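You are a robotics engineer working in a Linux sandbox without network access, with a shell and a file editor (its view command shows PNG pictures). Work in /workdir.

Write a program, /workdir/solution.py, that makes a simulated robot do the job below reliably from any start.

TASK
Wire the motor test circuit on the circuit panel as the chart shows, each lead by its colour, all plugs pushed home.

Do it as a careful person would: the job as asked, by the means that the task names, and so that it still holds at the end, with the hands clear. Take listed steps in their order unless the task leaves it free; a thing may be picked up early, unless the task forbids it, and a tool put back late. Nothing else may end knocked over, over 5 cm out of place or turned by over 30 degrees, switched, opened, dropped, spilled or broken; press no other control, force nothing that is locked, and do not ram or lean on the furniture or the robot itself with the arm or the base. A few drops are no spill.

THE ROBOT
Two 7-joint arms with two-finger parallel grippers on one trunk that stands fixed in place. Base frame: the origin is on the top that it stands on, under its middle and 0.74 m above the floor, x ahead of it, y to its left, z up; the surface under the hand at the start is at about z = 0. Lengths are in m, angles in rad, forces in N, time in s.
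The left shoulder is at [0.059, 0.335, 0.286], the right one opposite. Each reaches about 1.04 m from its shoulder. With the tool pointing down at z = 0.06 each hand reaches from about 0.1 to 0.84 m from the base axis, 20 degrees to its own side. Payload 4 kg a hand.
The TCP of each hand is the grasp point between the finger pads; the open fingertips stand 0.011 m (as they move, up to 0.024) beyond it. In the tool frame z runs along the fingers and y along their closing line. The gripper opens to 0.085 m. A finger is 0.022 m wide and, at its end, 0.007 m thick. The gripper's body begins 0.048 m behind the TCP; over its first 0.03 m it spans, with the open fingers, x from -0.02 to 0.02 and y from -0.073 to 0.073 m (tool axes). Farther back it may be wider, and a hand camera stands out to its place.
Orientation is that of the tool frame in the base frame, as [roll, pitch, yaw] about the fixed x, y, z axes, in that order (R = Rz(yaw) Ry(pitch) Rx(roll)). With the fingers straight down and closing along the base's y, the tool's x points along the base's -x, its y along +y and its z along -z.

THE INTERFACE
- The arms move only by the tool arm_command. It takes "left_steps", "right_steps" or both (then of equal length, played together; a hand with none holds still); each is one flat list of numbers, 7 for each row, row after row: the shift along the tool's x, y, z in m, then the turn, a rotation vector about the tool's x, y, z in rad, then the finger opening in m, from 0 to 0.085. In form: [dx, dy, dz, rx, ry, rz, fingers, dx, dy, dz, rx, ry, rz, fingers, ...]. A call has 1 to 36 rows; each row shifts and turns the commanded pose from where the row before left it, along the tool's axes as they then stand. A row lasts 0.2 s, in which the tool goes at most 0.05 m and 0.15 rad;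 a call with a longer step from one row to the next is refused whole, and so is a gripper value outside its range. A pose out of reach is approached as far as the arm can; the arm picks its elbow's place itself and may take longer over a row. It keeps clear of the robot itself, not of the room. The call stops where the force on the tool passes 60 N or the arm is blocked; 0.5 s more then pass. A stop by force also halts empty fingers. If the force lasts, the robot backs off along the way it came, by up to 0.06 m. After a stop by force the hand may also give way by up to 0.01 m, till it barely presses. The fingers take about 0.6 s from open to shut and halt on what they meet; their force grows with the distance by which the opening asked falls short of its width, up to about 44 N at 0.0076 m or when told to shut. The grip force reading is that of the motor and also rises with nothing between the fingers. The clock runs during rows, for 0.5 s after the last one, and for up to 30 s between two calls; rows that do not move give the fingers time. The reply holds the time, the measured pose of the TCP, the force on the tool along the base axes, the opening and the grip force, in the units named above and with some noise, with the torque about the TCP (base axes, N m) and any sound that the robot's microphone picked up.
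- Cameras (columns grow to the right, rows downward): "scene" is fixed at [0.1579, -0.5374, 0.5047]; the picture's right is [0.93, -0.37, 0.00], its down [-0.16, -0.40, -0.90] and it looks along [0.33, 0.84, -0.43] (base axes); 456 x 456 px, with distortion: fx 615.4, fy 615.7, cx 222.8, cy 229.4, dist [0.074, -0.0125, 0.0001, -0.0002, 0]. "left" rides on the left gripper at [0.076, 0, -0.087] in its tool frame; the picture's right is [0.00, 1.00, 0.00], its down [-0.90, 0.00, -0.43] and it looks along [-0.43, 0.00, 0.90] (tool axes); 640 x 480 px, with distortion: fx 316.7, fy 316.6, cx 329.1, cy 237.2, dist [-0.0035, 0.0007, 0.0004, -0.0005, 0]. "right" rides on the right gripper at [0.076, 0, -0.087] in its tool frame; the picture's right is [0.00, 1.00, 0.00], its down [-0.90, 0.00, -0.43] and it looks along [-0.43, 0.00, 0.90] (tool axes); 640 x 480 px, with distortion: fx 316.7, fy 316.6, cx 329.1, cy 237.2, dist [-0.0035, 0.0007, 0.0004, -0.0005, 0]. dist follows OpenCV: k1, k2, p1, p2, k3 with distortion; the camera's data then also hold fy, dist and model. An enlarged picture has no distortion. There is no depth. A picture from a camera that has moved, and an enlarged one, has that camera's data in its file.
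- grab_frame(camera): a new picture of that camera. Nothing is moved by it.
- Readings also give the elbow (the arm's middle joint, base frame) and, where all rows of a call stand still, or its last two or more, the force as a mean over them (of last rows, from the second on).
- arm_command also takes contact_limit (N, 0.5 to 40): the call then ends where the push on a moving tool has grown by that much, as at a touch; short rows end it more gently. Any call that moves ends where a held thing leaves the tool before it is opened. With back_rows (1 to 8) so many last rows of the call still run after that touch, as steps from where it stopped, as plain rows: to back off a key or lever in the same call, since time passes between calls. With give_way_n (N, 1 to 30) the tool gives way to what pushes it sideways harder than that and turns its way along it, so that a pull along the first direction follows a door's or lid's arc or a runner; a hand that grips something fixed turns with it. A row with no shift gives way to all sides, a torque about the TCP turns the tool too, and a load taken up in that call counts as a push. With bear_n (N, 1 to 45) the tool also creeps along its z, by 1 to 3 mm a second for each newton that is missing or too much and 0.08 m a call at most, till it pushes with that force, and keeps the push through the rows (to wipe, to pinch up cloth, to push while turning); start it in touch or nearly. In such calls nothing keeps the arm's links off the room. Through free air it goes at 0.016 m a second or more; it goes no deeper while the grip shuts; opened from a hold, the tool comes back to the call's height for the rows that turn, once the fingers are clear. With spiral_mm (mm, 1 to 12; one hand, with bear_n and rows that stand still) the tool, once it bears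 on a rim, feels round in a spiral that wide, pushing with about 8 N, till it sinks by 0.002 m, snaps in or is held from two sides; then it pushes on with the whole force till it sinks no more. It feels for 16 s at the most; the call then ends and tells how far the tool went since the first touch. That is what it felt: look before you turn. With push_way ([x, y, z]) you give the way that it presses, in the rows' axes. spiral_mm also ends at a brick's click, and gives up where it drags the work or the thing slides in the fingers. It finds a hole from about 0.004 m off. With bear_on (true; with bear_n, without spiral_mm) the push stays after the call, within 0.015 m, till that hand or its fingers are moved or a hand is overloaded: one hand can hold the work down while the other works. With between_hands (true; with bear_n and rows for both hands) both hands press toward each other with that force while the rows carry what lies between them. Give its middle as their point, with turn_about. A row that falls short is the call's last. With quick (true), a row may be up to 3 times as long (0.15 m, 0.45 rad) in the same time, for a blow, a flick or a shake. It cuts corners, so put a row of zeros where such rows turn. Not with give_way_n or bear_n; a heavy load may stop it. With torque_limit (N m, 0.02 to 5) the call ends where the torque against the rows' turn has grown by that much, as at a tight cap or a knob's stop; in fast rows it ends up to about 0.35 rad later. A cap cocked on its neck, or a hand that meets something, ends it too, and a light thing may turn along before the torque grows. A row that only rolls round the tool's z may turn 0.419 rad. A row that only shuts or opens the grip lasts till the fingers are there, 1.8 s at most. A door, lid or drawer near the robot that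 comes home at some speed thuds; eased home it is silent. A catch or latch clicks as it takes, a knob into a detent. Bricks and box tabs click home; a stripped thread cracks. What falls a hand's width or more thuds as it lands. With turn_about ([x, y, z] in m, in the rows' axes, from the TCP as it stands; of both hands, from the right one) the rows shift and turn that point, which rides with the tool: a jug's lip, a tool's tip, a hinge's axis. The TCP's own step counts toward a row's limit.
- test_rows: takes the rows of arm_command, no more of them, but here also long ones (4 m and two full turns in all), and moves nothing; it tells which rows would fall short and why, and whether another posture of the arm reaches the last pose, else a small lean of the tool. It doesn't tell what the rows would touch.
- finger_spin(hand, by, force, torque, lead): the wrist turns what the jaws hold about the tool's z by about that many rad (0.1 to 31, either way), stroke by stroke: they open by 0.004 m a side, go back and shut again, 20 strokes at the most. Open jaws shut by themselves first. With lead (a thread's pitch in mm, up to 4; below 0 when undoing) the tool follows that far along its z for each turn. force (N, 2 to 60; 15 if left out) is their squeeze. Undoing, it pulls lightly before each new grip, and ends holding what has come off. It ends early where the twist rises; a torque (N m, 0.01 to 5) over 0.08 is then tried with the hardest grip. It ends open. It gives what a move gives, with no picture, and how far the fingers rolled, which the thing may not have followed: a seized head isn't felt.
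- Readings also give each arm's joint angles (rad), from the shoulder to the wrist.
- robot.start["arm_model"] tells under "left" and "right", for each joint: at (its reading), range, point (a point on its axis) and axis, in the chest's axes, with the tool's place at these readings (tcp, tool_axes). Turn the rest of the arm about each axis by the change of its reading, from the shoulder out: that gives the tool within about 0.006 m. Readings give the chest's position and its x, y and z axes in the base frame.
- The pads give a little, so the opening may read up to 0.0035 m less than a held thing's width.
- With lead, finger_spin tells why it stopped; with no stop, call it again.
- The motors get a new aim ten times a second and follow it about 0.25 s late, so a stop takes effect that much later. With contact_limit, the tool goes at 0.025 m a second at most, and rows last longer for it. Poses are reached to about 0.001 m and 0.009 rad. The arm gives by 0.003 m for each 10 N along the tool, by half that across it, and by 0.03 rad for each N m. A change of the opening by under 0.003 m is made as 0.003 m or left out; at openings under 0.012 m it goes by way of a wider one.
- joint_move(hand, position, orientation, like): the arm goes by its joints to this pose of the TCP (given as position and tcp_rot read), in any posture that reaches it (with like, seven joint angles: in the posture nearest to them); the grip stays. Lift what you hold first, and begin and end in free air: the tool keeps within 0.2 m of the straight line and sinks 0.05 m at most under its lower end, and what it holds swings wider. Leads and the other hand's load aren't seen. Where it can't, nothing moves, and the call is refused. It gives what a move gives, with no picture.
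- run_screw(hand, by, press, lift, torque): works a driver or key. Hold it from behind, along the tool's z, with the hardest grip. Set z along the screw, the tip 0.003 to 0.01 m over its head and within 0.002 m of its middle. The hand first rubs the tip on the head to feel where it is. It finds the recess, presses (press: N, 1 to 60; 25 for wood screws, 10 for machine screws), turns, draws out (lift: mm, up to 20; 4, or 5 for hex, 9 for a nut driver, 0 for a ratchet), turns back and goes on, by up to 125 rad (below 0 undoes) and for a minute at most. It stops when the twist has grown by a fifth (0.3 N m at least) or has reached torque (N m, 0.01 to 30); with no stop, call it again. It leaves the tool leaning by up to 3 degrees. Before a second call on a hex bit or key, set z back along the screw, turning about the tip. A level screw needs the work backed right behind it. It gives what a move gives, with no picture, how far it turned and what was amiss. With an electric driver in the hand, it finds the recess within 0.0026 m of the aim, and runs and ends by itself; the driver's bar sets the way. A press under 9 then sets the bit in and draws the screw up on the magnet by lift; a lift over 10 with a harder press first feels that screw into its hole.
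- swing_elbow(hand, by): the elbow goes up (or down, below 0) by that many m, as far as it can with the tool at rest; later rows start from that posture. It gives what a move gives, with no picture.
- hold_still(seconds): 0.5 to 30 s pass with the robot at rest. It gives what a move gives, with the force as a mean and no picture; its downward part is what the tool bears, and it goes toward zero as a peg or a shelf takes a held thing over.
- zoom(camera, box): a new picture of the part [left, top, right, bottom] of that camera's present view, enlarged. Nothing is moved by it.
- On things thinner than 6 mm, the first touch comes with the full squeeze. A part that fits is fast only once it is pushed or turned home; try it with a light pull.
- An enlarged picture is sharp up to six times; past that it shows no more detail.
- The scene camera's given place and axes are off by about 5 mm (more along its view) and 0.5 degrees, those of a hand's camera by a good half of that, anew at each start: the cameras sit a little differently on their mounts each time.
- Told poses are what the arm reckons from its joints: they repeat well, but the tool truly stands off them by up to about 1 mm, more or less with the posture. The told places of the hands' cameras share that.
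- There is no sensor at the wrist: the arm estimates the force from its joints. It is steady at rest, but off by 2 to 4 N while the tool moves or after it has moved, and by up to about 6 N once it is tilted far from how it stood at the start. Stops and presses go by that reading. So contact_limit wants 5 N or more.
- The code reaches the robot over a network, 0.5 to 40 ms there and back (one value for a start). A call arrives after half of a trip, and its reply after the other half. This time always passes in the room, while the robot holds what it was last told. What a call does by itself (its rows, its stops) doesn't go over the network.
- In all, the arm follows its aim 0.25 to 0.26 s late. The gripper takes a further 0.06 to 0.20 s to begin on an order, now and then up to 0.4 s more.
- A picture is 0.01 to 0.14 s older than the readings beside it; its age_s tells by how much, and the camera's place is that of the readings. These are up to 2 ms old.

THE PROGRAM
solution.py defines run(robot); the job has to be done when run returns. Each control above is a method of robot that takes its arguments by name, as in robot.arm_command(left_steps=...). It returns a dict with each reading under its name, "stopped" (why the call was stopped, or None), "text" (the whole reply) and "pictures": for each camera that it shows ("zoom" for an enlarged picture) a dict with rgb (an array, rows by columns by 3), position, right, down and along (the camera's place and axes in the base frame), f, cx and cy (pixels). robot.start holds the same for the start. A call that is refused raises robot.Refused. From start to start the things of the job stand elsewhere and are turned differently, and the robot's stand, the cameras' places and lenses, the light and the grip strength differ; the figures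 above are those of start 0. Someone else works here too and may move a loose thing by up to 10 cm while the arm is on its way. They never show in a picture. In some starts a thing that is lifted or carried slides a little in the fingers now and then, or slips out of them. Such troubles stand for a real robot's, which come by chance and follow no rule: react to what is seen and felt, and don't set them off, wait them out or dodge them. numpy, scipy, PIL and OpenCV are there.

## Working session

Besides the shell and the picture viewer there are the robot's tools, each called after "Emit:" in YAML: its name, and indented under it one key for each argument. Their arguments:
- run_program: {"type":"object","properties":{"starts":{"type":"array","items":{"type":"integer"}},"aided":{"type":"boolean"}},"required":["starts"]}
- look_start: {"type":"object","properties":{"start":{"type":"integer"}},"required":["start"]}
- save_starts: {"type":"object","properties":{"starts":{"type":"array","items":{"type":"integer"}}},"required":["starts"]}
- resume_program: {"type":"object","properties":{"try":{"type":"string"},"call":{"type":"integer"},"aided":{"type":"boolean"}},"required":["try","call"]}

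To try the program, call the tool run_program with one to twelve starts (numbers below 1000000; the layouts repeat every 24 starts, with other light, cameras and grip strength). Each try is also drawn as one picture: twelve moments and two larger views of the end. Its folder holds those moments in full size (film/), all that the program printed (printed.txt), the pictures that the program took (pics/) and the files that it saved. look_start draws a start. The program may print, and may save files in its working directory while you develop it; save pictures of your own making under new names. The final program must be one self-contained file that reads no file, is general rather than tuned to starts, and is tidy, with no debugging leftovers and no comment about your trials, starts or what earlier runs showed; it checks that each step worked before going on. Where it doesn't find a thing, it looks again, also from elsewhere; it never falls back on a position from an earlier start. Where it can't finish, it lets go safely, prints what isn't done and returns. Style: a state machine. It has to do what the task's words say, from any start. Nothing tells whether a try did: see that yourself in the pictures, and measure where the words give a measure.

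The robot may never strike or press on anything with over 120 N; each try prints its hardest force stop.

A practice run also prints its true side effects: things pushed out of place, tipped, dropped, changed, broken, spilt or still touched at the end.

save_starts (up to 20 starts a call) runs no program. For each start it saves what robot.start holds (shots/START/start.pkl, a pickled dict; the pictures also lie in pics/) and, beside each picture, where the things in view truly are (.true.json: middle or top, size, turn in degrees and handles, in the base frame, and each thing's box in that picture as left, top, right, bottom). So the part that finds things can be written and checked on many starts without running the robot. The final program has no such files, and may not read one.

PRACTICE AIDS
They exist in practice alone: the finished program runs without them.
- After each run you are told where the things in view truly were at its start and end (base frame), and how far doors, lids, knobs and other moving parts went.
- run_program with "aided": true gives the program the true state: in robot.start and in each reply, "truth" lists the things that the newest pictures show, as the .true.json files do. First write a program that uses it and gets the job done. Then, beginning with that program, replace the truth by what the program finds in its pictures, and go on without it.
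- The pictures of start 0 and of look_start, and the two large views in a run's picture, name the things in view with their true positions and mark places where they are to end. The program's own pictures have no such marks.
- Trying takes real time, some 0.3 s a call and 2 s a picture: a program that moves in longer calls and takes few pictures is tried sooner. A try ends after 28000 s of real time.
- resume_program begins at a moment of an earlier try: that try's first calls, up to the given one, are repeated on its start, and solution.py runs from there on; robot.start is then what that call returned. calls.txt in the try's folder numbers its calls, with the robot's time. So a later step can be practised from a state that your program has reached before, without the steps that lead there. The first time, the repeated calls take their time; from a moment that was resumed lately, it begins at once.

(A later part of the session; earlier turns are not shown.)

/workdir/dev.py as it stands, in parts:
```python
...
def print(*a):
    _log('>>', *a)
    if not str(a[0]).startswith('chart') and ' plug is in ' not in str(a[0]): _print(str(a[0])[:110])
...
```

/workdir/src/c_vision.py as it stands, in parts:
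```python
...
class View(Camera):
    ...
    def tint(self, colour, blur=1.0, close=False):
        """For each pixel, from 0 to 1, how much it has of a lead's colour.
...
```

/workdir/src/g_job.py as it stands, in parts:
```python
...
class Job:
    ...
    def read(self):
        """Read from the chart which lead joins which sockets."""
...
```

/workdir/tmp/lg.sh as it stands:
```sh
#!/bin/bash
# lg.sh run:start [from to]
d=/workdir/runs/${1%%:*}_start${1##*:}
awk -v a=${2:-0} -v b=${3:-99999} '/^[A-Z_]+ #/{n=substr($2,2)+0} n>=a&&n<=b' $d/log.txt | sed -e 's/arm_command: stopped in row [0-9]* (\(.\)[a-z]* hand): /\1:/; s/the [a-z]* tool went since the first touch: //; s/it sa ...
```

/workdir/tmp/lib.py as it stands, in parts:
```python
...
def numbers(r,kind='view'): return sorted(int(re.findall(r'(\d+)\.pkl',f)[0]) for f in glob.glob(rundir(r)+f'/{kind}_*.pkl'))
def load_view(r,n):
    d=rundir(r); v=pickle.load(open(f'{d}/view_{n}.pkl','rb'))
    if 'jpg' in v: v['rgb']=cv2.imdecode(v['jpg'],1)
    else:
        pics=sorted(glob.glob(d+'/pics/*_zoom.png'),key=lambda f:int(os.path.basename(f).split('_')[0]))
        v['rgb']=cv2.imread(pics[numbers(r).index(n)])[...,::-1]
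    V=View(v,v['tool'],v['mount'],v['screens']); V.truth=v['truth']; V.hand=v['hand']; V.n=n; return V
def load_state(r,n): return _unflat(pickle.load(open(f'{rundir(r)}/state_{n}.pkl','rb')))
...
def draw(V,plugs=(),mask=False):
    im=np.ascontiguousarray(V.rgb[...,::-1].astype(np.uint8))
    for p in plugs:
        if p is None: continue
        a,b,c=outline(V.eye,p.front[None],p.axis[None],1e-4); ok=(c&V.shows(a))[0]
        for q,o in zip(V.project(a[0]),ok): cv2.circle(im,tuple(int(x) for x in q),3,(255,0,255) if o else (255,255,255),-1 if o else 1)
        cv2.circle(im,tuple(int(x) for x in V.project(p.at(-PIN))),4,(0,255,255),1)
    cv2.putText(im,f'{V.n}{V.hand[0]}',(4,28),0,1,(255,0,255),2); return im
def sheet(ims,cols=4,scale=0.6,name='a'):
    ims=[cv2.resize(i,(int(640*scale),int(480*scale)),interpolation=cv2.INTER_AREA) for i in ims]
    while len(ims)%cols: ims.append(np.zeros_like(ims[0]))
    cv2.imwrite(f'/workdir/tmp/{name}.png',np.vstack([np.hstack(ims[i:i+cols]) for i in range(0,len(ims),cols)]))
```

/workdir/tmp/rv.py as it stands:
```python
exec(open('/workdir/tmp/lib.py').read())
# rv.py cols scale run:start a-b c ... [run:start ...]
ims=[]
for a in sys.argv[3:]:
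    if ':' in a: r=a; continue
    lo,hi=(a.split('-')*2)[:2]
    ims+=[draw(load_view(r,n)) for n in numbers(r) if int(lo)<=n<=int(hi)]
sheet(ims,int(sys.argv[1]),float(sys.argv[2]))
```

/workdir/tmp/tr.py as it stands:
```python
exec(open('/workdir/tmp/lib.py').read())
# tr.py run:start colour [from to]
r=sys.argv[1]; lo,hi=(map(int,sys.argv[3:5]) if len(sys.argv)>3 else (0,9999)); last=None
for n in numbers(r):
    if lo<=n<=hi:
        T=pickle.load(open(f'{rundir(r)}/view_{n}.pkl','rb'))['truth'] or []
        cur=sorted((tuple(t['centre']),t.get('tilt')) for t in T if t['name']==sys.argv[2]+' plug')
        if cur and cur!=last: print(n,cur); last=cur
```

View /workdir/tmp/a.png

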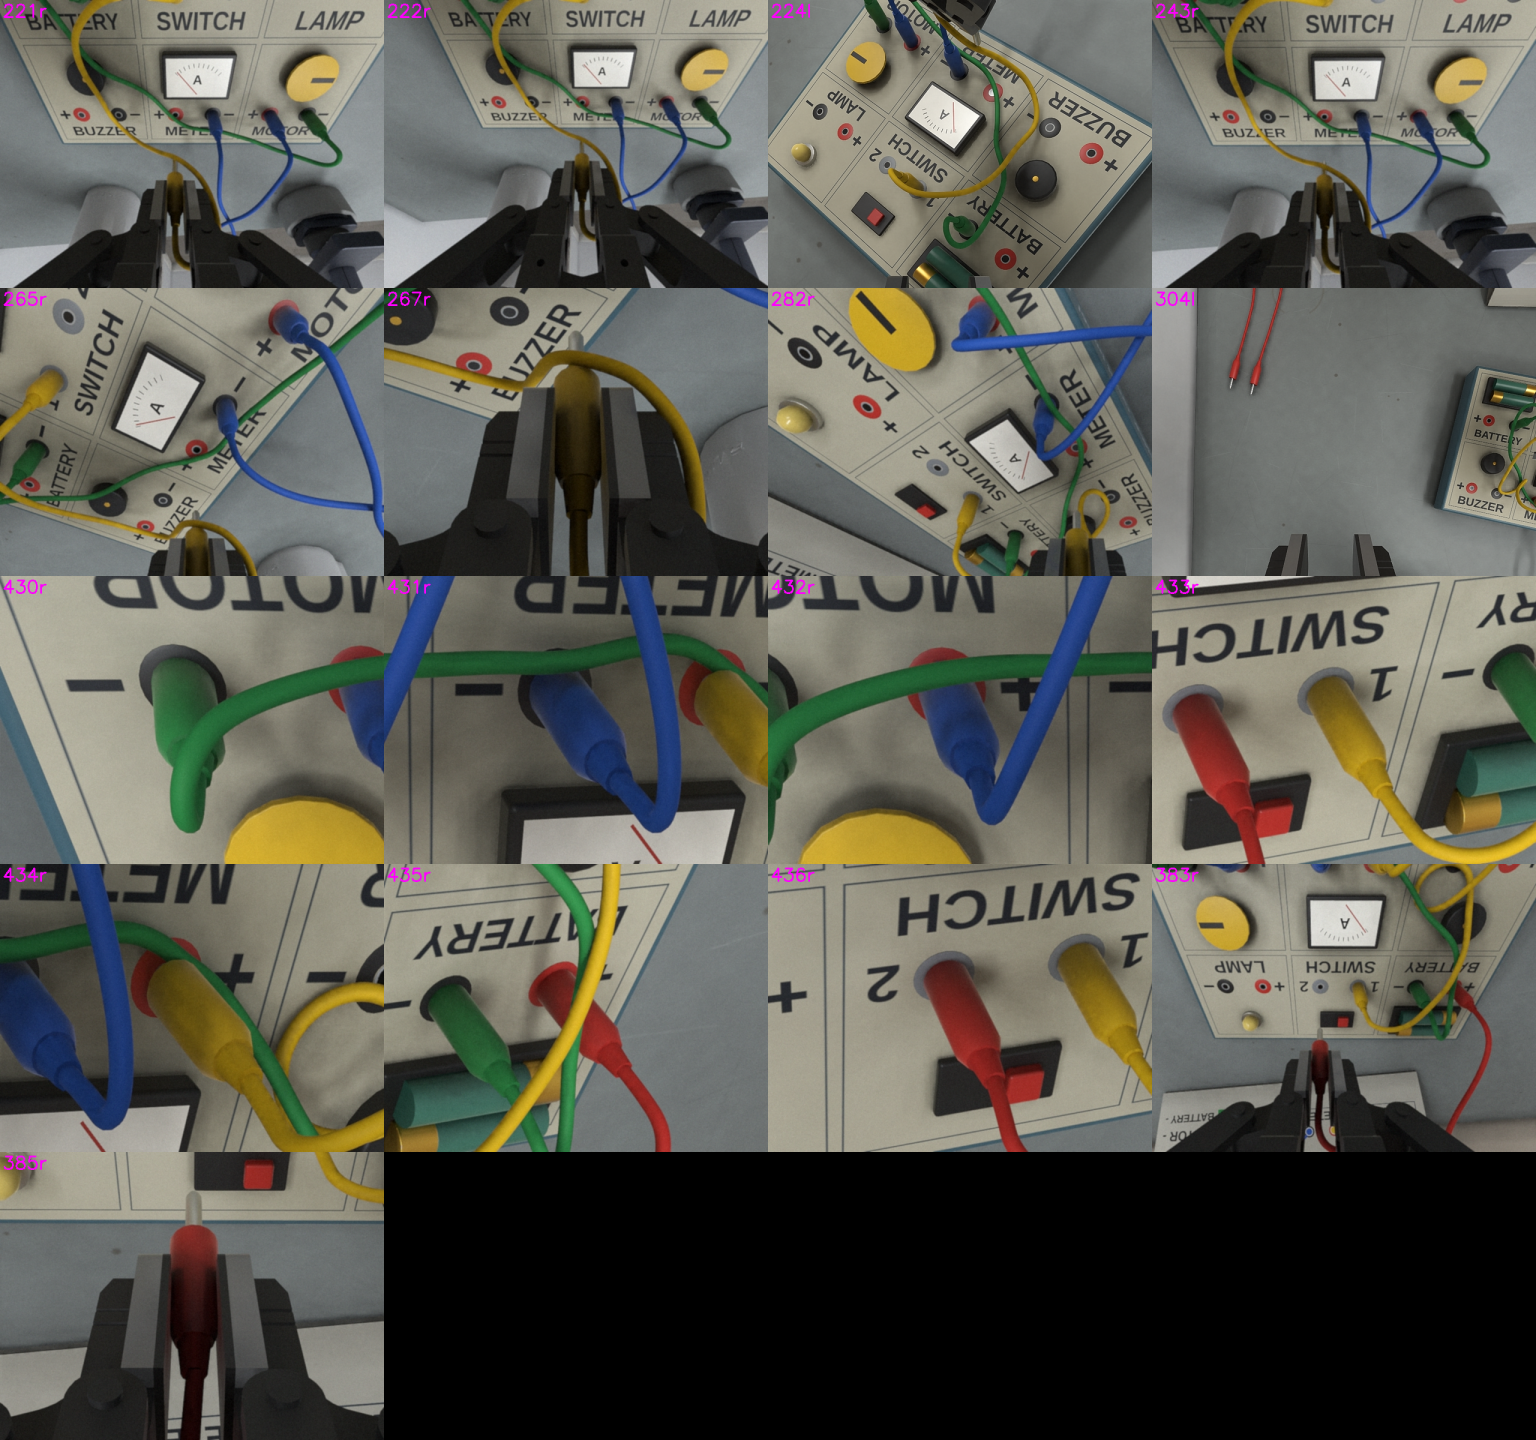

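```bash
cd /workdir; export OMP_NUM_THREADS=1 OPENBLAS_NUM_THREADS=1; W=330 tmp/lg.sh 015:15 0 135; python tmp/rv.py 5 0.48 015:15 1-32 60-100
```

```text
SURVEY#0 | cpu 17 |>> survey: the walls, the panel and the chart were not all found
SURVEY#20 | cpu 8
CALIBRATE#32 | make room left | make room right | cal rms 0.041 [12, 12, 12, 12, 12, 12]
READ#46 | make room left |>> chart: red BATTERY + to SWITCH 2; yellow SWITCH 1 to METER +; green BATTERY - to MOTOR -; blue METER - to MOTOR +
WATCH#52 | yellow SWITCH 1 [0.248 0.357 0.006] az 155 el 0 m 0.55 ('left', 1, 20, 8, 0, 0.007) True {'r': 2, 'y': 2, 'g': 2, 'b': 2}
APPROACH#56 | make room right | [0.248 0.358 0.006] az 154 el 0 m 0.55 err [ 0.9 0.2 -0.5] tilt 0/90
PICK#59 | w 10.8
HAND_OVER#63 | meet [0.351 0.431 0.189] (0, 10) | held not seen | meet [0.375 0.429 0.187] (-60, 10) | held not seen | meet [0.354 0.432 0.19 ] (60, 10) |>> hand_over: the left hand does not hold the yellow plug
RECOVER#75
LAY_DOWN#77 |>> lay_down: the left hand did not arrive (it fell short)
RECOVER#78
LAY_DOWN#81 | #83 l:the force on the tool passed i [] |>> lay_down: the left hand did not arrive (stopped in row 2 (left hand): the force on the tool passed its limit at 65 N (the readings are from after the stop); the commanded pose is now the measured one)
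RECOVER#83
LAY_DOWN#85 | #87 l:the force on the tool passed i [] |>> lay_down: the left hand did not arrive (stopped in row 2 (left hand): the force on the tool passed its limit at 63 N (the readings are from after the stop); the commanded pose is now the measured one)
RECOVER#87
LAY_DOWN#89 |>> lay_down: the left hand did not arrive (it fell short)
RECOVER#91
LAY_DOWN#94 |>> lay_down: the left hand did not arrive (it fell short)
RECOVER#96 | #97 l:the force on the tool passed i []
LAY_DOWN#98 | #100 l:touch []
WATCH#102 | green BATTERY - [0.457 0.328 0.006] az -173 el 0 m 0.59 ('left', 1, 0, 0, 0, 0.007) True {'r': 2, 'y': 2, 'g': 2, 'b': 2}
APPROACH#107 | make room right | [0.457 0.329 0.006] az -174 el 0 m 0.58 err [ 0.6 0.3 -0.5] tilt 0/90
PICK#111 | w 10.8
HAND_OVER#115 | meet [0.36 0.393 0.186] (0, 20) | held [-5.3 20. ] ang 89 moved [-0.6 0.3] 1 m 0.62 w 10.8 err [ 0.1 -1.4 0.2] tilt 26/65
INSERT#126 | panel? [304.5 165. ] -96.2 | panel [284.9 178.9] -86.3 | panel [284.8 179.5] -86.4 | held [ 4.4 34.5] ang 22 moved [0.9 0.2] 2 m 0.65 w 10.8 err [ 0.2 -0.2 0.5] tilt 87/2 | #139 r:touch [] | probe -0.5 -0.4 16.0 | probe 0.3 0.1 12.9 | feel True cam -161 0 12.9 | #143 r:sank ['[0.0001, 0.0001, -0.0116]', 'heard: snap
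```

View /workdir/tmp/a.png

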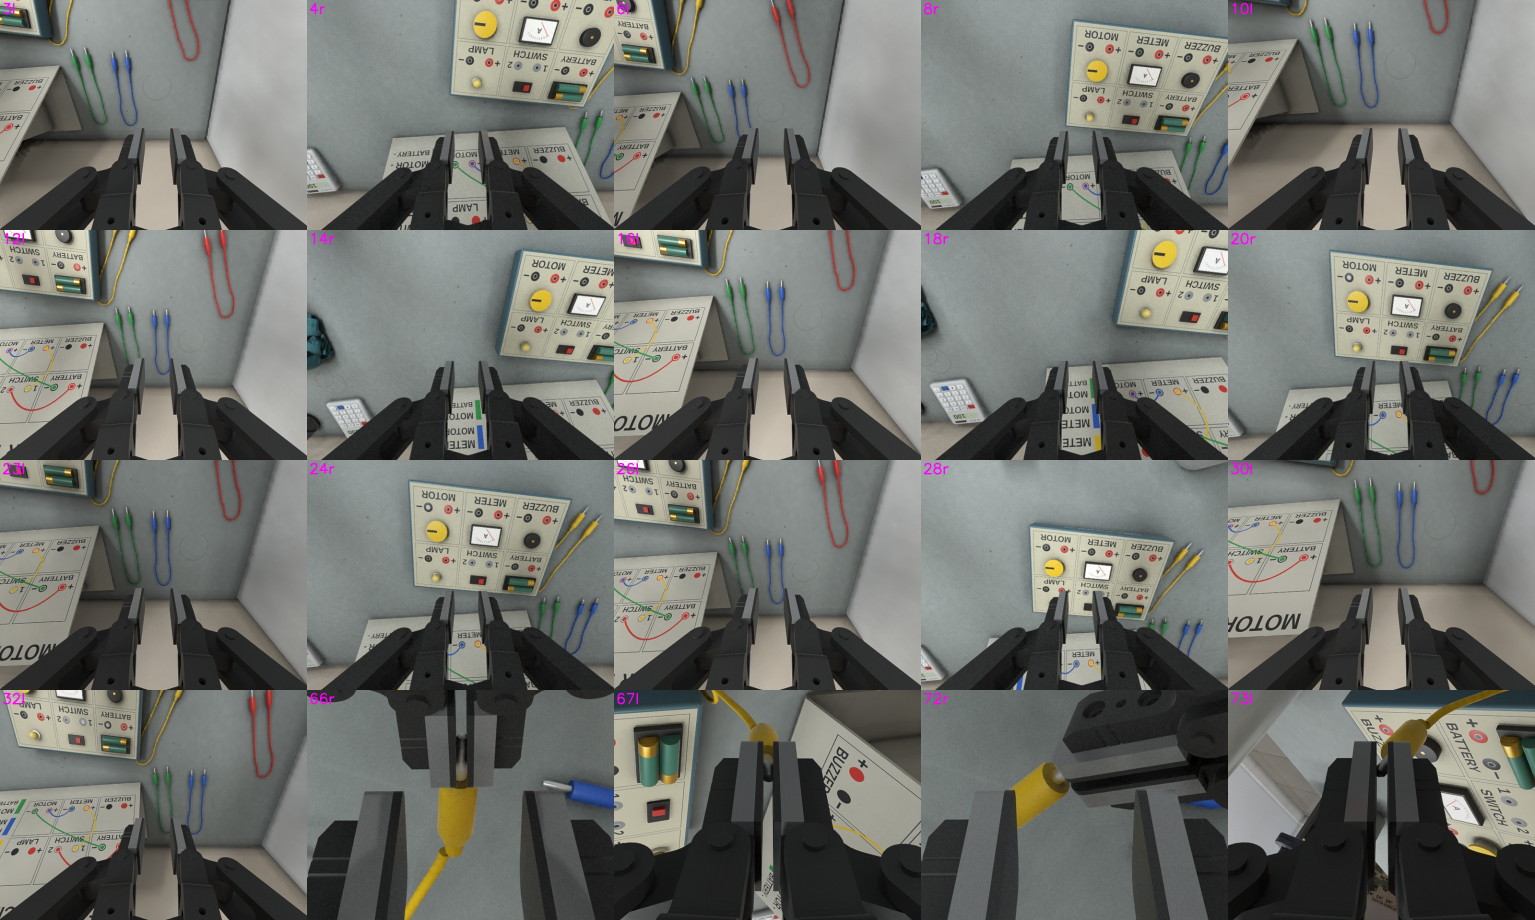

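```bash
cd /workdir; export OMP_NUM_THREADS=1 OPENBLAS_NUM_THREADS=1; python tmp/tr.py 015:15 yellow 0 110 | cut -c1-150; python - <<'P'
exec(open('/workdir/tmp/lib.py').read())
print([n for n in numbers('015:15') if 40<n<115])
for n in (59,63,75,77,78,81,83,85,87,89,91,94,96,98,102):
    s=load_state('015:15',n)['reading']; print(n,s['left_position'],s['left_force'],s['left_gripper_width'])
P
python tmp/rv.py 3 0.8 015:15 53-59 67 73 103-106; ls runs/015_start15/film
```

```text
3 [((0.256, 0.354, 0.006), 90), ((0.271, 0.385, 0.006), 90)]
66 [((0.267, 0.4, 0.007), 77), ((0.364, 0.415, 0.155), 144)]
72 [((0.262, 0.405, 0.007), 79), ((0.356, 0.414, 0.153), 145)]
106 [((0.276, 0.424, 0.006), 90), ((0.35, 0.457, 0.006), 90)]
[42, 44, 46, 48, 52, 55, 56, 59, 66, 67, 72, 73, 106, 107, 111]
59 [0.2798, 0.3575, 0.0938] [-1.4, -1.0, 2.1] 0.0208
63 [0.2784, 0.3565, 0.1591] [1.7, -3.0, -1.7] 0.0108
75 [0.3537, 0.4319, 0.1894] [1.1, -0.9, 1.1] 0.004
77 [0.3538, 0.4318, 0.1894] [1.2, -0.8, 1.0] 0.004
78 [0.3714, 0.4381, 0.0572] [8.9, -2.3, 38.2] 0.004
81 [0.4059, 0.4136, 0.1758] [0.5, -3.4, -2.6] 0.004
83 [0.373, 0.4349, 0.0565] [1.0, -1.1, 9.2] 0.004
85 [0.402, 0.4168, 0.1525] [-0.3, -0.3, 1.3] 0.004
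87 [0.3727, 0.4348, 0.0552] [0.9, -1.6, 10.0] 0.004
89 [0.4018, 0.417, 0.152] [-0.2, -1.4, 0.7] 0.004
91 [0.3724, 0.4353, 0.0536] [14.0, -14.4, 56.3] 0.004
94 [0.4005, 0.4166, 0.1677] [-1.2, -2.5, 0.3] 0.004
96 [0.373, 0.4352, 0.0526] [16.1, -10.7, 55.9] 0.004
98 [0.4042, 0.4164, 0.1548] [-1.4, -2.8, -0.5] 0.004
102 [0.3708, 0.4348, 0.1598] [-0.3, -1.7, 1.6] 0.0208
00_0s.png
01_40s.png
02_68s.png
03_119s.png
04_151s.png
05_212s.png
06_266s.png
07_371s.png
08_464s.png
09_644s.png
10_765s.png
11_864s.png
```

View /workdir/tmp/a.png

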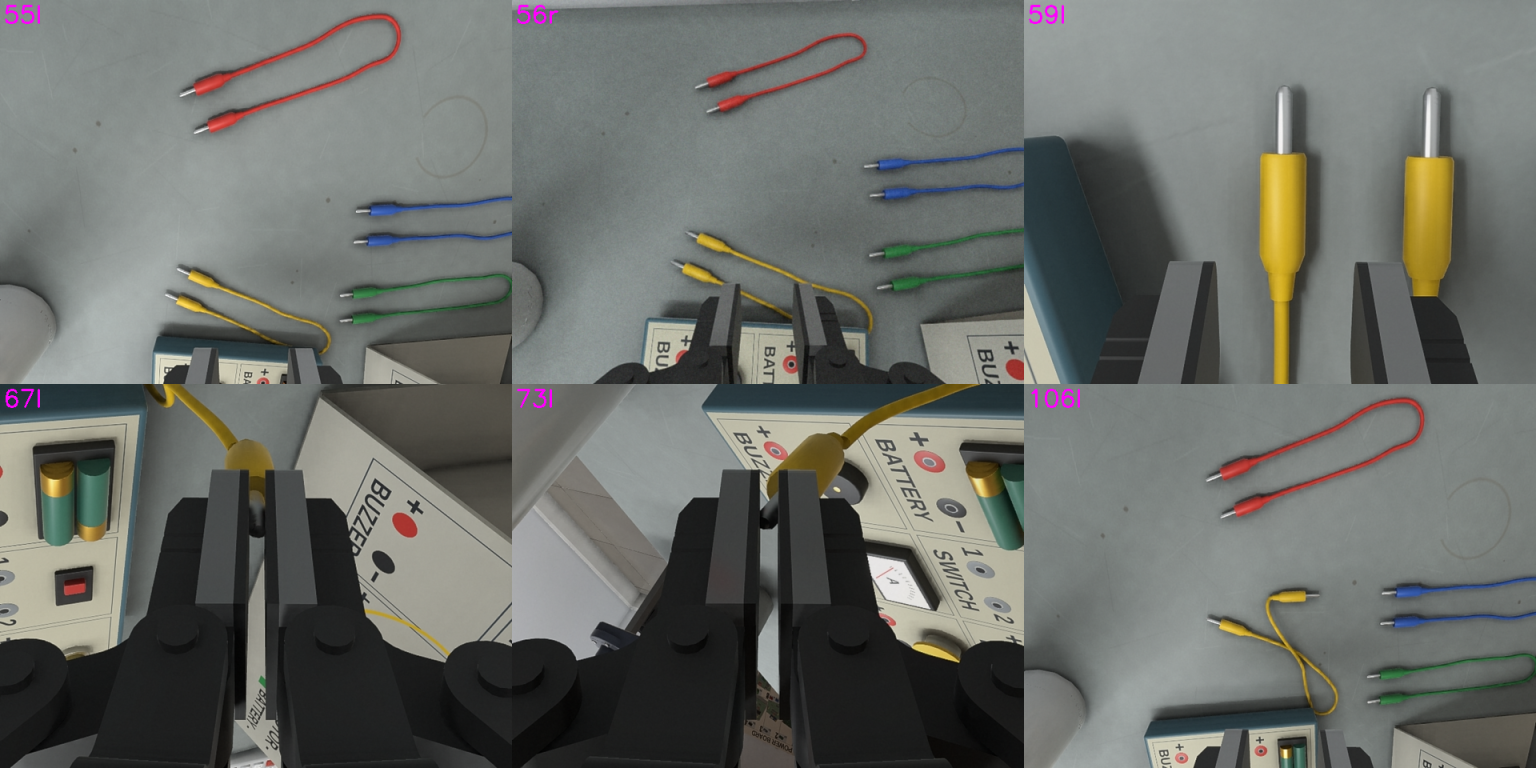

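```bash
cd /workdir; export OMP_NUM_THREADS=1 OPENBLAS_NUM_THREADS=1; ls shots | tr '\n' ' '; python - <<'P'
exec(open('/workdir/tmp/lib.py').read())
ims=[]
for n in (42,44,46,48):
    V=load_view('015:15',n); ims.append(draw(V))
for f in ('runs/015_start15/film/00_0s.png','runs/015_start15/film/03_119s.png'):
    ims.append(cv2.imread(f))
sheet(ims,3,0.8)
for n in numbers('015:15')[:45]:
    T=pickle.load(open(f'runs/015_start15/view_{n}.pkl','rb'))['truth'] or []
    for t in T:
        if 'panel' in t['name'] and n in (3,4,8,36,46,56,59,66,67,72,73,106,107): print(n,{k:v for k,v in t.items() if k in('name','centre','top','size','turn','yaw','tilt')})
P
```

```text
0 1 10 11 12 13 14 15 16 17 18 19 2 20 21 22 23 3 4 5 6 7 8 9 3 {'name': 'circuit panel', 'centre': [0.304, 0.165, 0.028], 'size': [0.272, 0.198, 0.056], 'yaw': -96.0, 'tilt': 0}
4 {'name': 'circuit panel', 'centre': [0.304, 0.165, 0.028], 'size': [0.272, 0.198, 0.056], 'yaw': -96.0, 'tilt': 0}
8 {'name': 'circuit panel', 'centre': [0.304, 0.165, 0.028], 'size': [0.272, 0.198, 0.056], 'yaw': -96.0, 'tilt': 0}
46 {'name': 'circuit panel', 'centre': [0.304, 0.165, 0.028], 'size': [0.272, 0.198, 0.056], 'yaw': -96.0, 'tilt': 0}
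56 {'name': 'circuit panel', 'centre': [0.304, 0.165, 0.028], 'size': [0.272, 0.198, 0.056], 'yaw': -96.0, 'tilt': 0}
59 {'name': 'circuit panel', 'centre': [0.304, 0.165, 0.028], 'size': [0.272, 0.198, 0.056], 'yaw': -96.0, 'tilt': 0}
66 {'name': 'circuit panel', 'centre': [0.285, 0.179, 0.028], 'size': [0.272, 0.198, 0.056], 'yaw': -87.0, 'tilt': 0}
67 {'name': 'circuit panel', 'centre': [0.285, 0.179, 0.028], 'size': [0.272, 0.198, 0.056], 'yaw': -87.0, 'tilt': 0}
72 {'name': 'circuit panel', 'centre': [0.285, 0.179, 0.028], 'size': [0.272, 0.198, 0.056], 'yaw': -86.0, 'tilt': 0}
73 {'name': 'circuit panel', 'centre': [0.285, 0.179, 0.028], 'size': [0.272, 0.198, 0.056], 'yaw': -86.0, 'tilt': 0}
106 {'name': 'circuit panel', 'centre': [0.284, 0.179, 0.028], 'size': [0.272, 0.198, 0.056], 'yaw': -86.0, 'tilt': 0}
107 {'name': 'circuit panel', 'centre': [0.284, 0.179, 0.028], 'size': [0.272, 0.198, 0.056], 'yaw': -86.0, 'tilt': 0}
```

View /workdir/tmp/a.png

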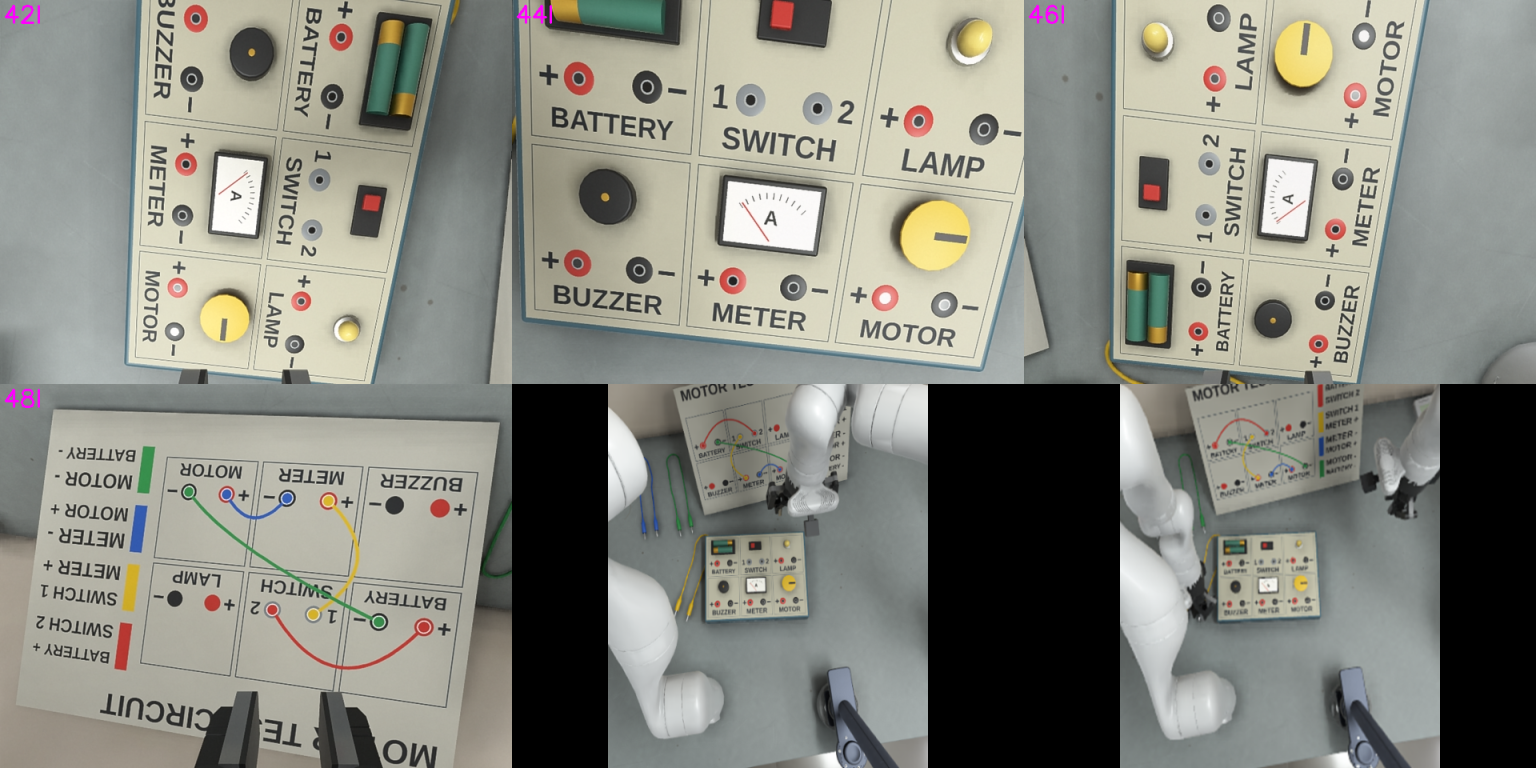

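```bash
cd /workdir; export OMP_NUM_THREADS=1 OPENBLAS_NUM_THREADS=1; W=215 tmp/lg.sh 015:4 | grep -v "^PICK\|^LET_STAND\|^RECOVER#[0-9]*$" | sed -e 's/held \[[^]]*\] ang [0-9]* moved \[[^]]*\]//g' | cut -c1-190 | head -90
```

```text
SURVEY#0
CALIBRATE#4 | make room right | cal rms 0.030 [10, 11, 10, 10, 10, 9]
READ#18 |>> chart: red BATTERY + to SWITCH 2; yellow SWITCH 1 to METER +; green BATTERY - to MOTOR -; blue METER - to MOTOR +
WATCH#20 | blue METER - [0.241 0.116 0.006] az 174 el 0 m 0.63 ('left', 1, 0, 0, 0, 0.007) True {'r': 2, 'y': 2, 'g': 2, 'b': 2}
APPROACH#26 | make room right | [0.242 0.115 0.006] az 174 el 0 m 0.62 err [-0.1 0.4 -0.5] tilt 0/90
HAND_OVER#34 | meet [0.36 0.132 0.186] (0, 20) |  0 m 0.69 w 10.8 err [-0.4 -1.2 0.9] tilt 25/66
INSERT#45 | panel [274.4 -93.4] -101.3 |  3 m 0.46 w 10.8 err [0.4 0.6 1.2] tilt 86/2 | #53 r:touch [] | probe -0.8 0.3 17.3 | probe 1.5 -0.1 12.6 | feel True cam -26 0 12.6 |
WATCH#58 | blue MOTOR + [0.297 0.068 0.006] az 62 el 0 m 0.32 ('left', 1, 0, 0, 10, 0.007) True {'r': 2, 'y': 2, 'g': 2, 'b': 1}
APPROACH#64 | make room right | [0.297 0.068 0.006] az 62 el 0 m 0.32 err [ -3.9 -2.8 -11.5] tilt 0/50 |>> approach: the blue plug is not where it was seen
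WATCH#70 | blue MOTOR + [0.296 0.068 0.006] az 63 el 0 m 0.32 ('left', 1, 0, -8, 0, 0.007) True {'r': 2, 'y': 2, 'g': 2, 'b': 1}
APPROACH#74 | make room right | [0.296 0.068 0.006] az 63 el 0 m 0.32 err [ -4.2 -2.4 -11.5] tilt 0/50 |>> approach: the blue plug is not where it was seen
WATCH#80 | blue MOTOR + [0.296 0.068 0.006] az 61 el 0 m 0.32 ('left', 1, -20, 0, 0, 0.012) False {'r': 2, 'y': 2, 'g': 2, 'b': 1}
APPROACH#85 | make room right | [0.296 0.068 0.006] az 61 el 0 m 0.32 err [ -4.2 -2.8 -11.5] tilt 0/50 |>> approach: the blue plug is not where it was seen
WATCH#91 | blue MOTOR + [0.296 0.067 0.006] az 63 el 0 m 0.32 ('left', 1, 0, 0, 20, 0.012) False {'r': 2, 'y': 2, 'g': 2, 'b': 1}
APPROACH#95 | make room right | [0.296 0.067 0.006] az 63 el 0 m 0.32 err [ -4.7 -3.2 -11.5] tilt 0/50 |>> approach: the blue plug is not where it was seen
WATCH#101 | blue MOTOR + [0.296 0.067 0.006] az 61 el 0 m 0.33 ('left', 1, -20, -8, 0, 0.012) False {'r': 2, 'y': 2, 'g': 2, 'b': 1}
APPROACH#106 | make room right | [0.296 0.067 0.006] az 61 el 0 m 0.33 err [ -4.8 -3. -11.5] tilt 0/50 |>> approach: the blue plug is not where it was seen
WATCH#112 | blue MOTOR + [0.296 0.067 0.006] az 62 el 0 m 0.33 ('left', 1, -20, 8, 0, 0.012) False {'r': 2, 'y': 2, 'g': 2, 'b': 1}
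APPROACH#116 | make room right | [0.296 0.067 0.006] az 62 el 0 m 0.33 err [ -4.6 -3.1 -11.5] tilt 0/50 |>> approach: the blue plug is not where it was seen
WATCH#122 | blue MOTOR + [0.296 0.068 0.006] az 63 el 0 m 0.32 ('left', 1, -20, -8, 0, 0.022) False {'r': 2, 'y': 2, 'g': 2, 'b': 1}
APPROACH#128 | make room right | [0.296 0.068 0.006] az 63 el 0 m 0.32 err [ -4.5 -2.9 -11.5] tilt 0/50 |>> approach: the blue plug is not where it was seen
WATCH#134 | blue MOTOR + [0.296 0.068 0.006] az 63 el 0 m 0.30 ('left', 1, -40, 0, 0, 0.022) False {'r': 2, 'y': 2, 'g': 2, 'b': 1}
APPROACH#138 | [0.296 0.068 0.006] az 63 el 0 m 0.30 err [ -4.4 -2.8 -11.5] tilt 0/50 |>> approach: the blue plug is not where it was seen
WATCH#144 | blue MOTOR + [0.296 0.068 0.006] az 61 el 0 m 0.34 ('left', 1, -40, 0, 0, 0.012) False {'r': 2, 'y': 2, 'g': 2, 'b': 1}
APPROACH#149 | [0.296 0.068 0.006] az 61 el 0 m 0.34 err [ -4.3 -2.4 -11.5] tilt 0/50 |>> approach: the blue plug is not where it was seen
WATCH#155 | blue MOTOR + [0.296 0.068 0.006] az 62 el 0 m 0.33 ('left', -1, 0, 0, 20, 0.012) False {'r': 2, 'y': 2, 'g': 2, 'b': 1}
APPROACH#160 | make room right | [0.3 0.073 0.006] az 60 el 0 m 0.35 err [ -1.3 2.5 -11.5] tilt 0/50
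LAY_DOWN#167
WATCH#171 | blue MOTOR + [0.351 0.11 0.011] az 52 el -32 m 0.58 ('left', 1, 10, 0, 0, 0.007) True {'r': 2, 'y': 2, 'g': 2, 'b': 1}
APPROACH#175 | [0.352 0.11 0.009] az 52 el -29 m 0.56 err [-0.6 -1. 0.2] tilt 29/62
HAND_OVER#181 | meet [0.36 0.089 0.19 ] (0, 20) |  0 m 0.73 w 10.8 err [-0.7 -0.8 0.1] tilt 26/66
INSERT#191 | panel [274.7 -93.7] -101.2 |  3 m 0.52 w 10.8 err [1. 0.1 1.2] tilt 87/2 | #199 r:touch [] | probe 0.3 0.5 17.4 | #201 r:touch [] | probe 1.3 -0.7 17.5 | probe -1
WATCH#206 | green BATTERY - [0.421 0.1 0.006] az 155 el 0 m 0.55 ('left', 1, 0, 0, 0, 0.007) True {'r': 2, 'y': 2, 'g': 2}
APPROACH#211 | make room right | [0.422 0.101 0.006] az 154 el 0 m 0.51 err [-0.5 -0.5 -0.5] tilt 0/90
HAND_OVER#218 | meet [0.36 0.131 0.187] (0, 20) |  2 m 0.36 w 10.8 err [-0.9 -1.4 0.6] tilt 28/65
INSERT#228 | panel [274.4 -93.2] -101.2 |  3 m 0.34 w 10.8 err [ 0.1 -0.2 0.7] tilt 87/3 | probe 0.3 0.0 12.5 | feel True cam -176 0 12.5 | #237 r:sank ['[-0.0005, 0.0002, -0.0
WATCH#239 | green MOTOR - [0.433 0.141 0.006] az 81 el 0 m 0.60 ('left', 1, 0, 0, 0, 0.007) True {'r': 2, 'y': 2, 'g': 1}
APPROACH#243 | [0.435 0.142 0.006] az 81 el 0 m 0.44 err [-0.9 -0.8 -0.5] tilt 0/90
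HAND_OVER#249 | meet [0.36 0.133 0.187] (0, 20) |  0 m 0.39 w 10.8 err [-0.8 -0.9 0.9] tilt 25/65
INSERT#259 | panel [275.1 -93.7] -101.3 | held not seen | panel [274.8 -93.6] -101.2 | held not seen | panel [274.9 -93.8] -101.2 |  0 m 0.63 w 10.8 err [ 0.5 -0.2 0.2] tilt 90/
WATCH#279 | yellow SWITCH 1 [0.417 0.232 0.006] az -165 el 0 m 0.56 ('left', 1, 0, 0, 0, 0.007) True {'r': 2, 'y': 2}
APPROACH#285 | [0.417 0.232 0.006] az -166 el 0 m 0.55 err [-0.4 0.3 -0.5] tilt 0/90
HAND_OVER#291 | meet [0.36 0.131 0.188] (0, 20) |  0 m 0.55 w 10.8 err [-0.2 -0.7 0.8] tilt 25/65
INSERT#301 | panel [274.4 -93.4] -101.3 | held not seen | panel [274.3 -93.4] -101.3 |  1 m 0.67 w 10.8 err [-0.4 -0.8 0.4] tilt 89/1 | probe -0.8 -0.6 12.9 | feel True cam -17
WATCH#318 | yellow METER + [0.4 0.135 0.006] az 89 el 0 m 0.51 ('left', 1, 0, 0, 0, 0.007) True {'r': 2, 'y': 1}
APPROACH#323 | [0.401 0.135 0.006] az 89 el 0 m 0.47 err [-0.8 -0.6 -0.5] tilt 0/90
HAND_OVER#329 | meet [0.36 0.132 0.186] (0, 20) |  1 m 0.60 w 10.8 err [-0.8 -0.6 0.1] tilt 26/66
INSERT#339 | panel [274.2 -93.7] -101.3 |  2 m 0.49 w 10.8 err [1.2 0.2 1.2] tilt 88/2 | probe -0.2 -0.4 12.4 | feel True cam -11 0 12.4 | #347 r:sank ['[0.0015, 0.0004, -0.011
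WATCH#349 | red BATTERY + [0.32 0.33 0.006] az -147 el 0 m 0.74 ('left', 1, 0, -8, 0, 0.007) True {'r': 2}
APPROACH#355 | [0.32 0.329 0.006] az -147 el 0 m 0.68 err [-0.3 0.5 -0.5] tilt 0/90
HAND_OVER#362 | meet [0.36 0.133 0.188] (0, 20) |  1 m 0.65 w 10.8 err [-0.5 -1. 0.5] tilt 26/65
INSERT#372 | panel? [274.2 -93.7] -101.3 | panel [274.4 -94.1] -101.2 |  3 m 0.53 w 10.8 err [ 0.7 -0. 0.6] tilt 87/2 | probe 0.3 -0.4 12.4 | feel True cam -146 0 12.4 | #384 r
WATCH#386 | red SWITCH 2 [0.267 0.145 0.006] az 124 el 0 m 0.65 ('left', 1, 0, 0, 0, 0.007) True {'r': 1}
APPROACH#391 | make room right | [0.269 0.144 0.006] az 124 el 0 m 0.62 err [-0. 0.1 -0.5] tilt 0/90
HAND_OVER#398 | meet [0.36 0.131 0.186] (0, 20) |  1 m 0.62 w 10.8 err [-0.5 -0.8 0.7] tilt 26/66
INSERT#408 | panel [274.9 -93.3] -101.3 |  0 m 0.70 w 10.8 err [ 0.3 -0.5 0.7] tilt 90/2 | probe -0.5 -0.3 12.1 | feel True cam 169 0 12.1 | #417 r:sank ['[-0.0004, 0.0005, -0.0
WATCH#419 | red SWITCH 2 [0.269 0.144 0.006] az 124 el 0 m 0.62 ('left', 1, 0, 0, 0, 0.007) True {'r': 1}
INSPECT#419 | make room left | panel [274.1 -93.5] -101.3 | stands blue 7.0 | stands blue 3.0 | stands green None | stands green None | stands yellow 1.0 | stands yellow 3.0 | stands red -2.
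WATCH#457 | panel? [274.4 -92.8] -101.3 | panel [273. -93.9] -101.3 | panel [273.3 -93.8] -101.3 | panel [275.2 -93.3] -101.2 | cpu 12 |>> watch: no plug was found that a hand can take
WATCH#529
INSPECT#529 | make room left | panel [275.4 -93.6] -101.4 | stands green None | make room right | panel? [275.4 -93.6] -101.4 | stands green None | make room left | panel [274.8 -93.8] -101.
WATCH#561 | green MOTOR - [0.353 0.074 0.006] az -105 el 0 m 0.41 ('left', -1, 0, 0, 0, 0.007) True {'g': 1} | cpu 8
APPROACH#620 | [0.353 0.074 0.006] az -105 el 0 m 0.41 err [ 37.5 114.9 -44.5] tilt 0/1 |>> approach: the green plug is not where it was seen
WATCH#625 | panel [272.7 -93.2] -101.3 | panel [271.6 -93.2] -101.3 | panel [274.9 -92.1] -101.1 | cpu 10 |>> watch: no plug was found that a hand can take
WATCH#688
INSPECT#688 | make room left | panel [274.7 -93.9] -101.2 | stands green None | joints [-0.393, -0.431, -0.194, 2.115, -0.08, 1.452, 0.22] [-2.782, -0.586, -1.45, 2.07, -0.374, 1.246, -1.424
RECOVER#695 |>> not done: green plug in MOTOR -, check of MOTOR -
```

```bash
cd /workdir; export OMP_NUM_THREADS=1 OPENBLAS_NUM_THREADS=1; python - <<'P'
exec(open('/workdir/tmp/lib.py').read())
N=numbers('015:4'); print([n for n in N if 58<n<72 or 419<n<460])
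ims=[draw(load_view('015:4',n)) for n in N if 58<n<70 or 419<n<436]
sheet(ims[:16],4,0.6)
P
```

```text
[63, 64, 67, 422, 423, 424, 425, 426, 427, 428, 429, 430, 434, 435, 436, 437, 441, 442, 443, 446, 447, 448, 451, 452, 456, 457]
```

View /workdir/tmp/a.png

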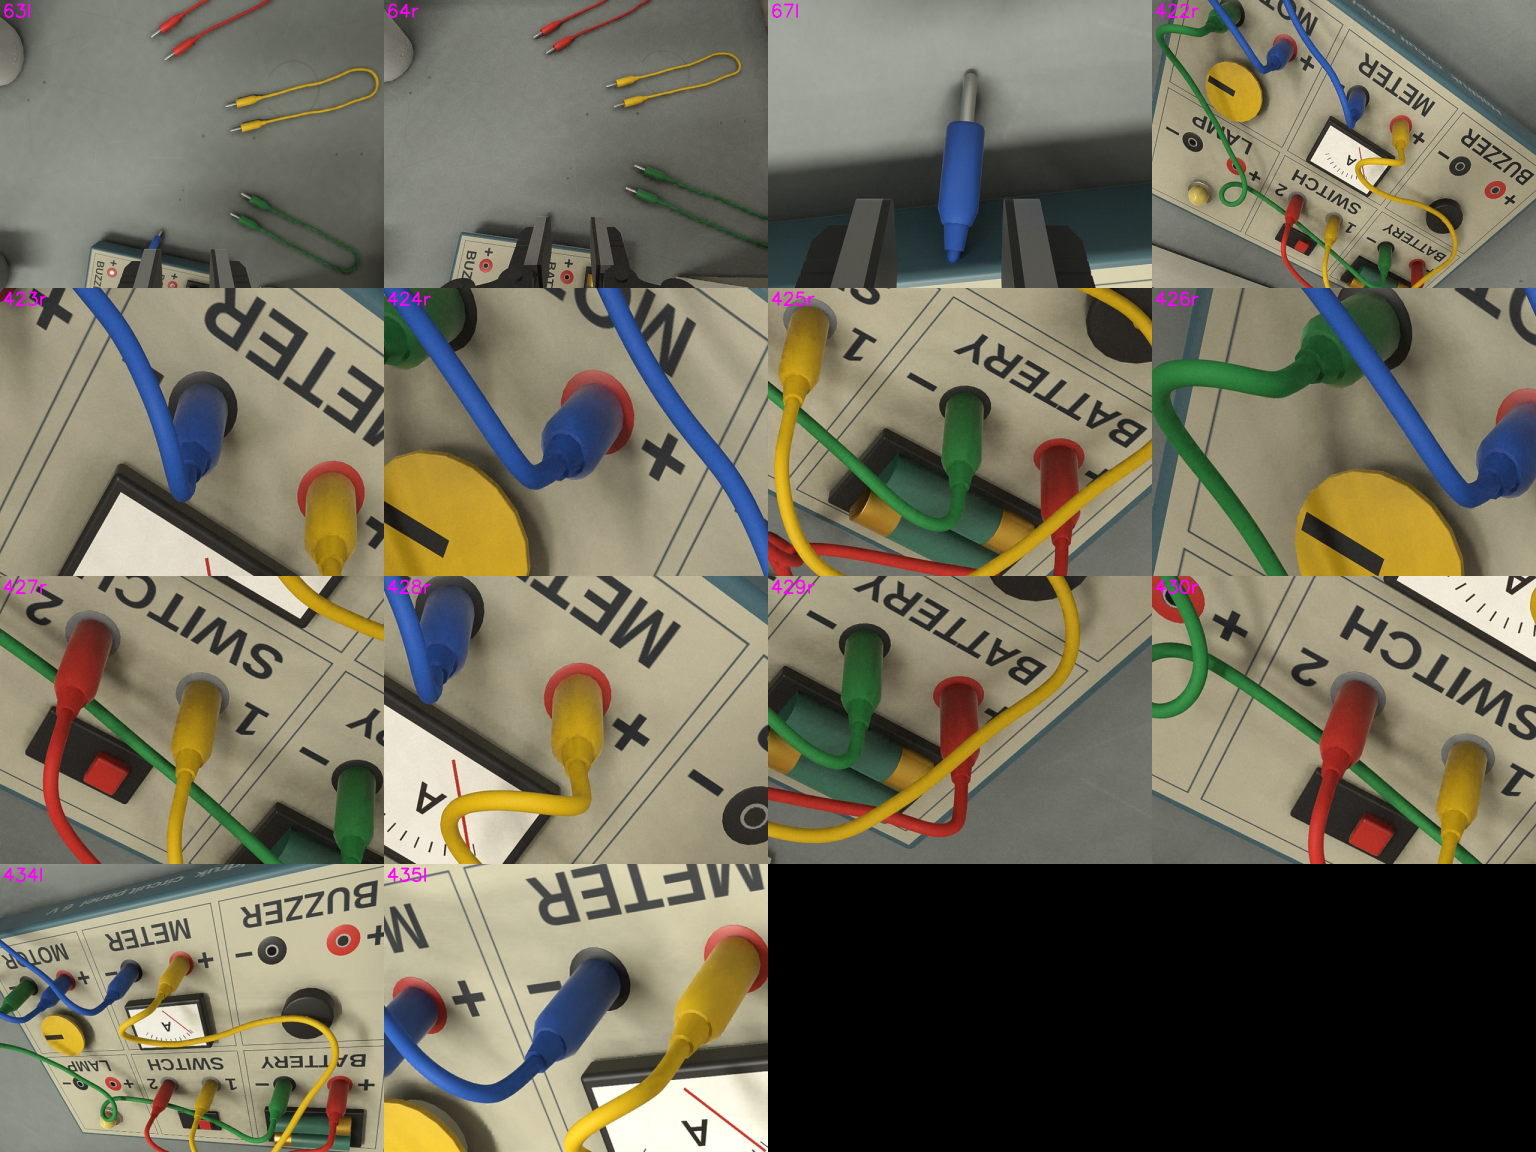

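```bash
cd /workdir; export OMP_NUM_THREADS=1 OPENBLAS_NUM_THREADS=1; awk '/^class Camera/,/^def fit_pose/' src/c_vision.py | head -120; python - <<'P'
exec(open('/workdir/tmp/lib.py').read())
ims=[]
for n in (425,426,436,437):
    V=load_view('015:4',n); ims.append(draw(V))
    ims.append(cv2.cvtColor((V.tint('green',1.0,close=True)*255).astype(np.uint8),cv2.COLOR_GRAY2BGR))
sheet(ims,4,0.55)
P
```

```text
class Camera:
    """A camera at one place, and the boxes that hide things from it."""

    def __init__(self, pose, screens, focus=317.0, middle=(329, 237), size=(640, 480)):
        self.pose, self.screens = pose, screens
        self.focus, self.middle, self.size = focus, np.array(middle), np.array(size)

    @property
    def eye(self):
        return self.pose[:3, 3]

    def project(self, points):
        seen = (points - self.eye) @ self.pose[:3, :3]
        return self.middle + self.focus * seen[..., :2] / np.maximum(seen[..., 2:], MM)

    def at_height(self, pixels, height):
        flat = (pixels - self.middle) / self.focus
        ray = np.concatenate([flat, np.ones_like(flat[..., :1])], -1) @ self.pose[:3, :3].T
        return self.eye + ray * (height - self.eye[2]) / np.minimum(ray[..., 2:], -0.01)

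    def pixel_size(self, point):
        return np.maximum((point - self.eye) @ self.pose[:3, 2], 0.02) / self.focus

    def shows(self, points):
        """Which of the points are in the picture and not hidden."""
        pixels = self.project(points)
        seen = ((pixels > 1) & (pixels < self.size - 2)).all(-1)
        for pose, boxes in self.screens:
            eye = place(inverse(pose), self.eye)
            rays = place(inverse(pose), points) - eye + 1e-9
            for low, high in boxes - eye:
                if (low > 0).any() or (high < 0).any():
                    a, b = low / rays, high / rays
                    enter, leave = np.minimum(a, b).max(-1), np.maximum(a, b).min(-1)
                    seen &= (enter > leave) | (enter > 1) | (leave < 0)
        return seen


class View(Camera):
    """A picture from the camera that sits at mount on a tool."""

    def __init__(self, picture, tool, mount, screens):
        self.rgb, self.tool = picture["rgb"].astype(np.float32), tool
        super().__init__(tool @ mount, screens, picture["f"], (picture["cx"], picture["cy"]),
                         self.rgb.shape[1::-1])
        self.whiteness = self.rgb.min(-1)
        self.tints = {}

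    def sample(self, image, points):
        """The image's values at rows and columns of points; zero outside the picture."""
        return cv2.remap(image, self.project(points).astype(np.float32), None, cv2.INTER_LINEAR)

    def in_sight(self, depth=0.2):
        """For each pixel, whether it sees as far as this depth, or down to the table."""
        pixels = np.stack(np.meshgrid(*(np.arange(2, n, 5.0) for n in self.size)), -1)
        flat = (pixels - self.middle) / self.focus
        rays = np.concatenate([flat, np.ones_like(flat[..., :1])], -1) @ self.pose[:3, :3].T
        points = self.eye + rays * np.minimum(depth, self.eye[2] / np.maximum(-rays[..., 2:], 0.01))
        return cv2.resize(self.shows(points).astype(np.float32), tuple(self.size))

    def tint(self, colour, blur=1.0, close=False):
        """For each pixel, from 0 to 1, how much it has of a lead's colour.

        In a close view the gloss on a plug shows, so that a paler colour counts in full.
        """
        blur = round(max(blur, 0.4), 1)
        if (colour, close) not in self.tints:
            hue, width, full = COLOURS[colour]
            smooth = cv2.GaussianBlur(self.rgb, (0, 0), 1.3 if close else 0.7)
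            h, s, v = cv2.split(cv2.cvtColor(smooth, cv2.COLOR_RGB2HSV))
            gate = np.exp(-np.square(np.square(((h - hue + 180) % 360 - 180) / width)))
            full *= 0.58 if close else 1
            self.tints[colour, close] = np.clip((s * v / (v + 5) - 0.12) / (full - 0.12), 0, 1) * gate
        if (colour, close, blur) not in self.tints:
            self.tints[colour, close, blur] = cv2.GaussianBlur(self.tints[colour, close], (0, 0), blur)
        return self.tints[colour, close, blur]

    def foreign(self, colour):
        """For each pixel, how much it has of the colours of the other leads."""
        if colour not in self.tints:
            self.tints[colour] = np.max([self.tint(other) for other in COLOURS if other != colour], axis=0)
        return self.tints[colour]


def grid(xs, ys):
    x, y = np.meshgrid(xs, ys)
    return np.stack([x, y, np.zeros_like(x)], -1)


# ---------------------------------------------------------------- walls, panel and chart

def find_wall(views, facings, offsets, span, least):
    """The straight foot of a wall as (normal, offset), or None.

    It lies across one of the azimuths facings, within offsets, and the least length of it has
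    to be seen within span.
    """
    distances = np.arange(*offsets, 0.003)
    points = grid(distances, np.arange(*span, 0.006))
    bare = [cv2.erode(view.in_sight(1.0), np.ones((9, 9))) - 2 * sum(view.tint(colour, 2) for colour in COLOURS)
            for view in views]
    best = 0.035, None
    for facing in facings:
        line = place(on_table(0, 0, np.radians(facing)), points)
        shade = np.log(np.vstack([view.sample(view.rgb, line) for view in views]) + 5)
        seen = np.vstack([view.sample(mask, line) for view, mask in zip(views, bare)]) > 0.6
        step, seen = shade[:, 4:] - shade[:, :-4], seen[:, 4:] & seen[:, :-4]
        usable = seen.sum(0) * 0.006 > least
        if usable.any():
            step = np.nanmedian(np.where(seen[..., None], step, np.nan)[:, usable], axis=0)
            strength = np.abs(step.mean(1)) + 4 * step.std(1)
            if strength.max() > best[0]:
                best = strength.max(), (heading(facing), distances[1:-3][usable][strength.argmax()])
    return best[1]


class Pattern:
    """The light and dark places of a flat face that is fixed to a thing on the table."""

    STEP = 0.003
```

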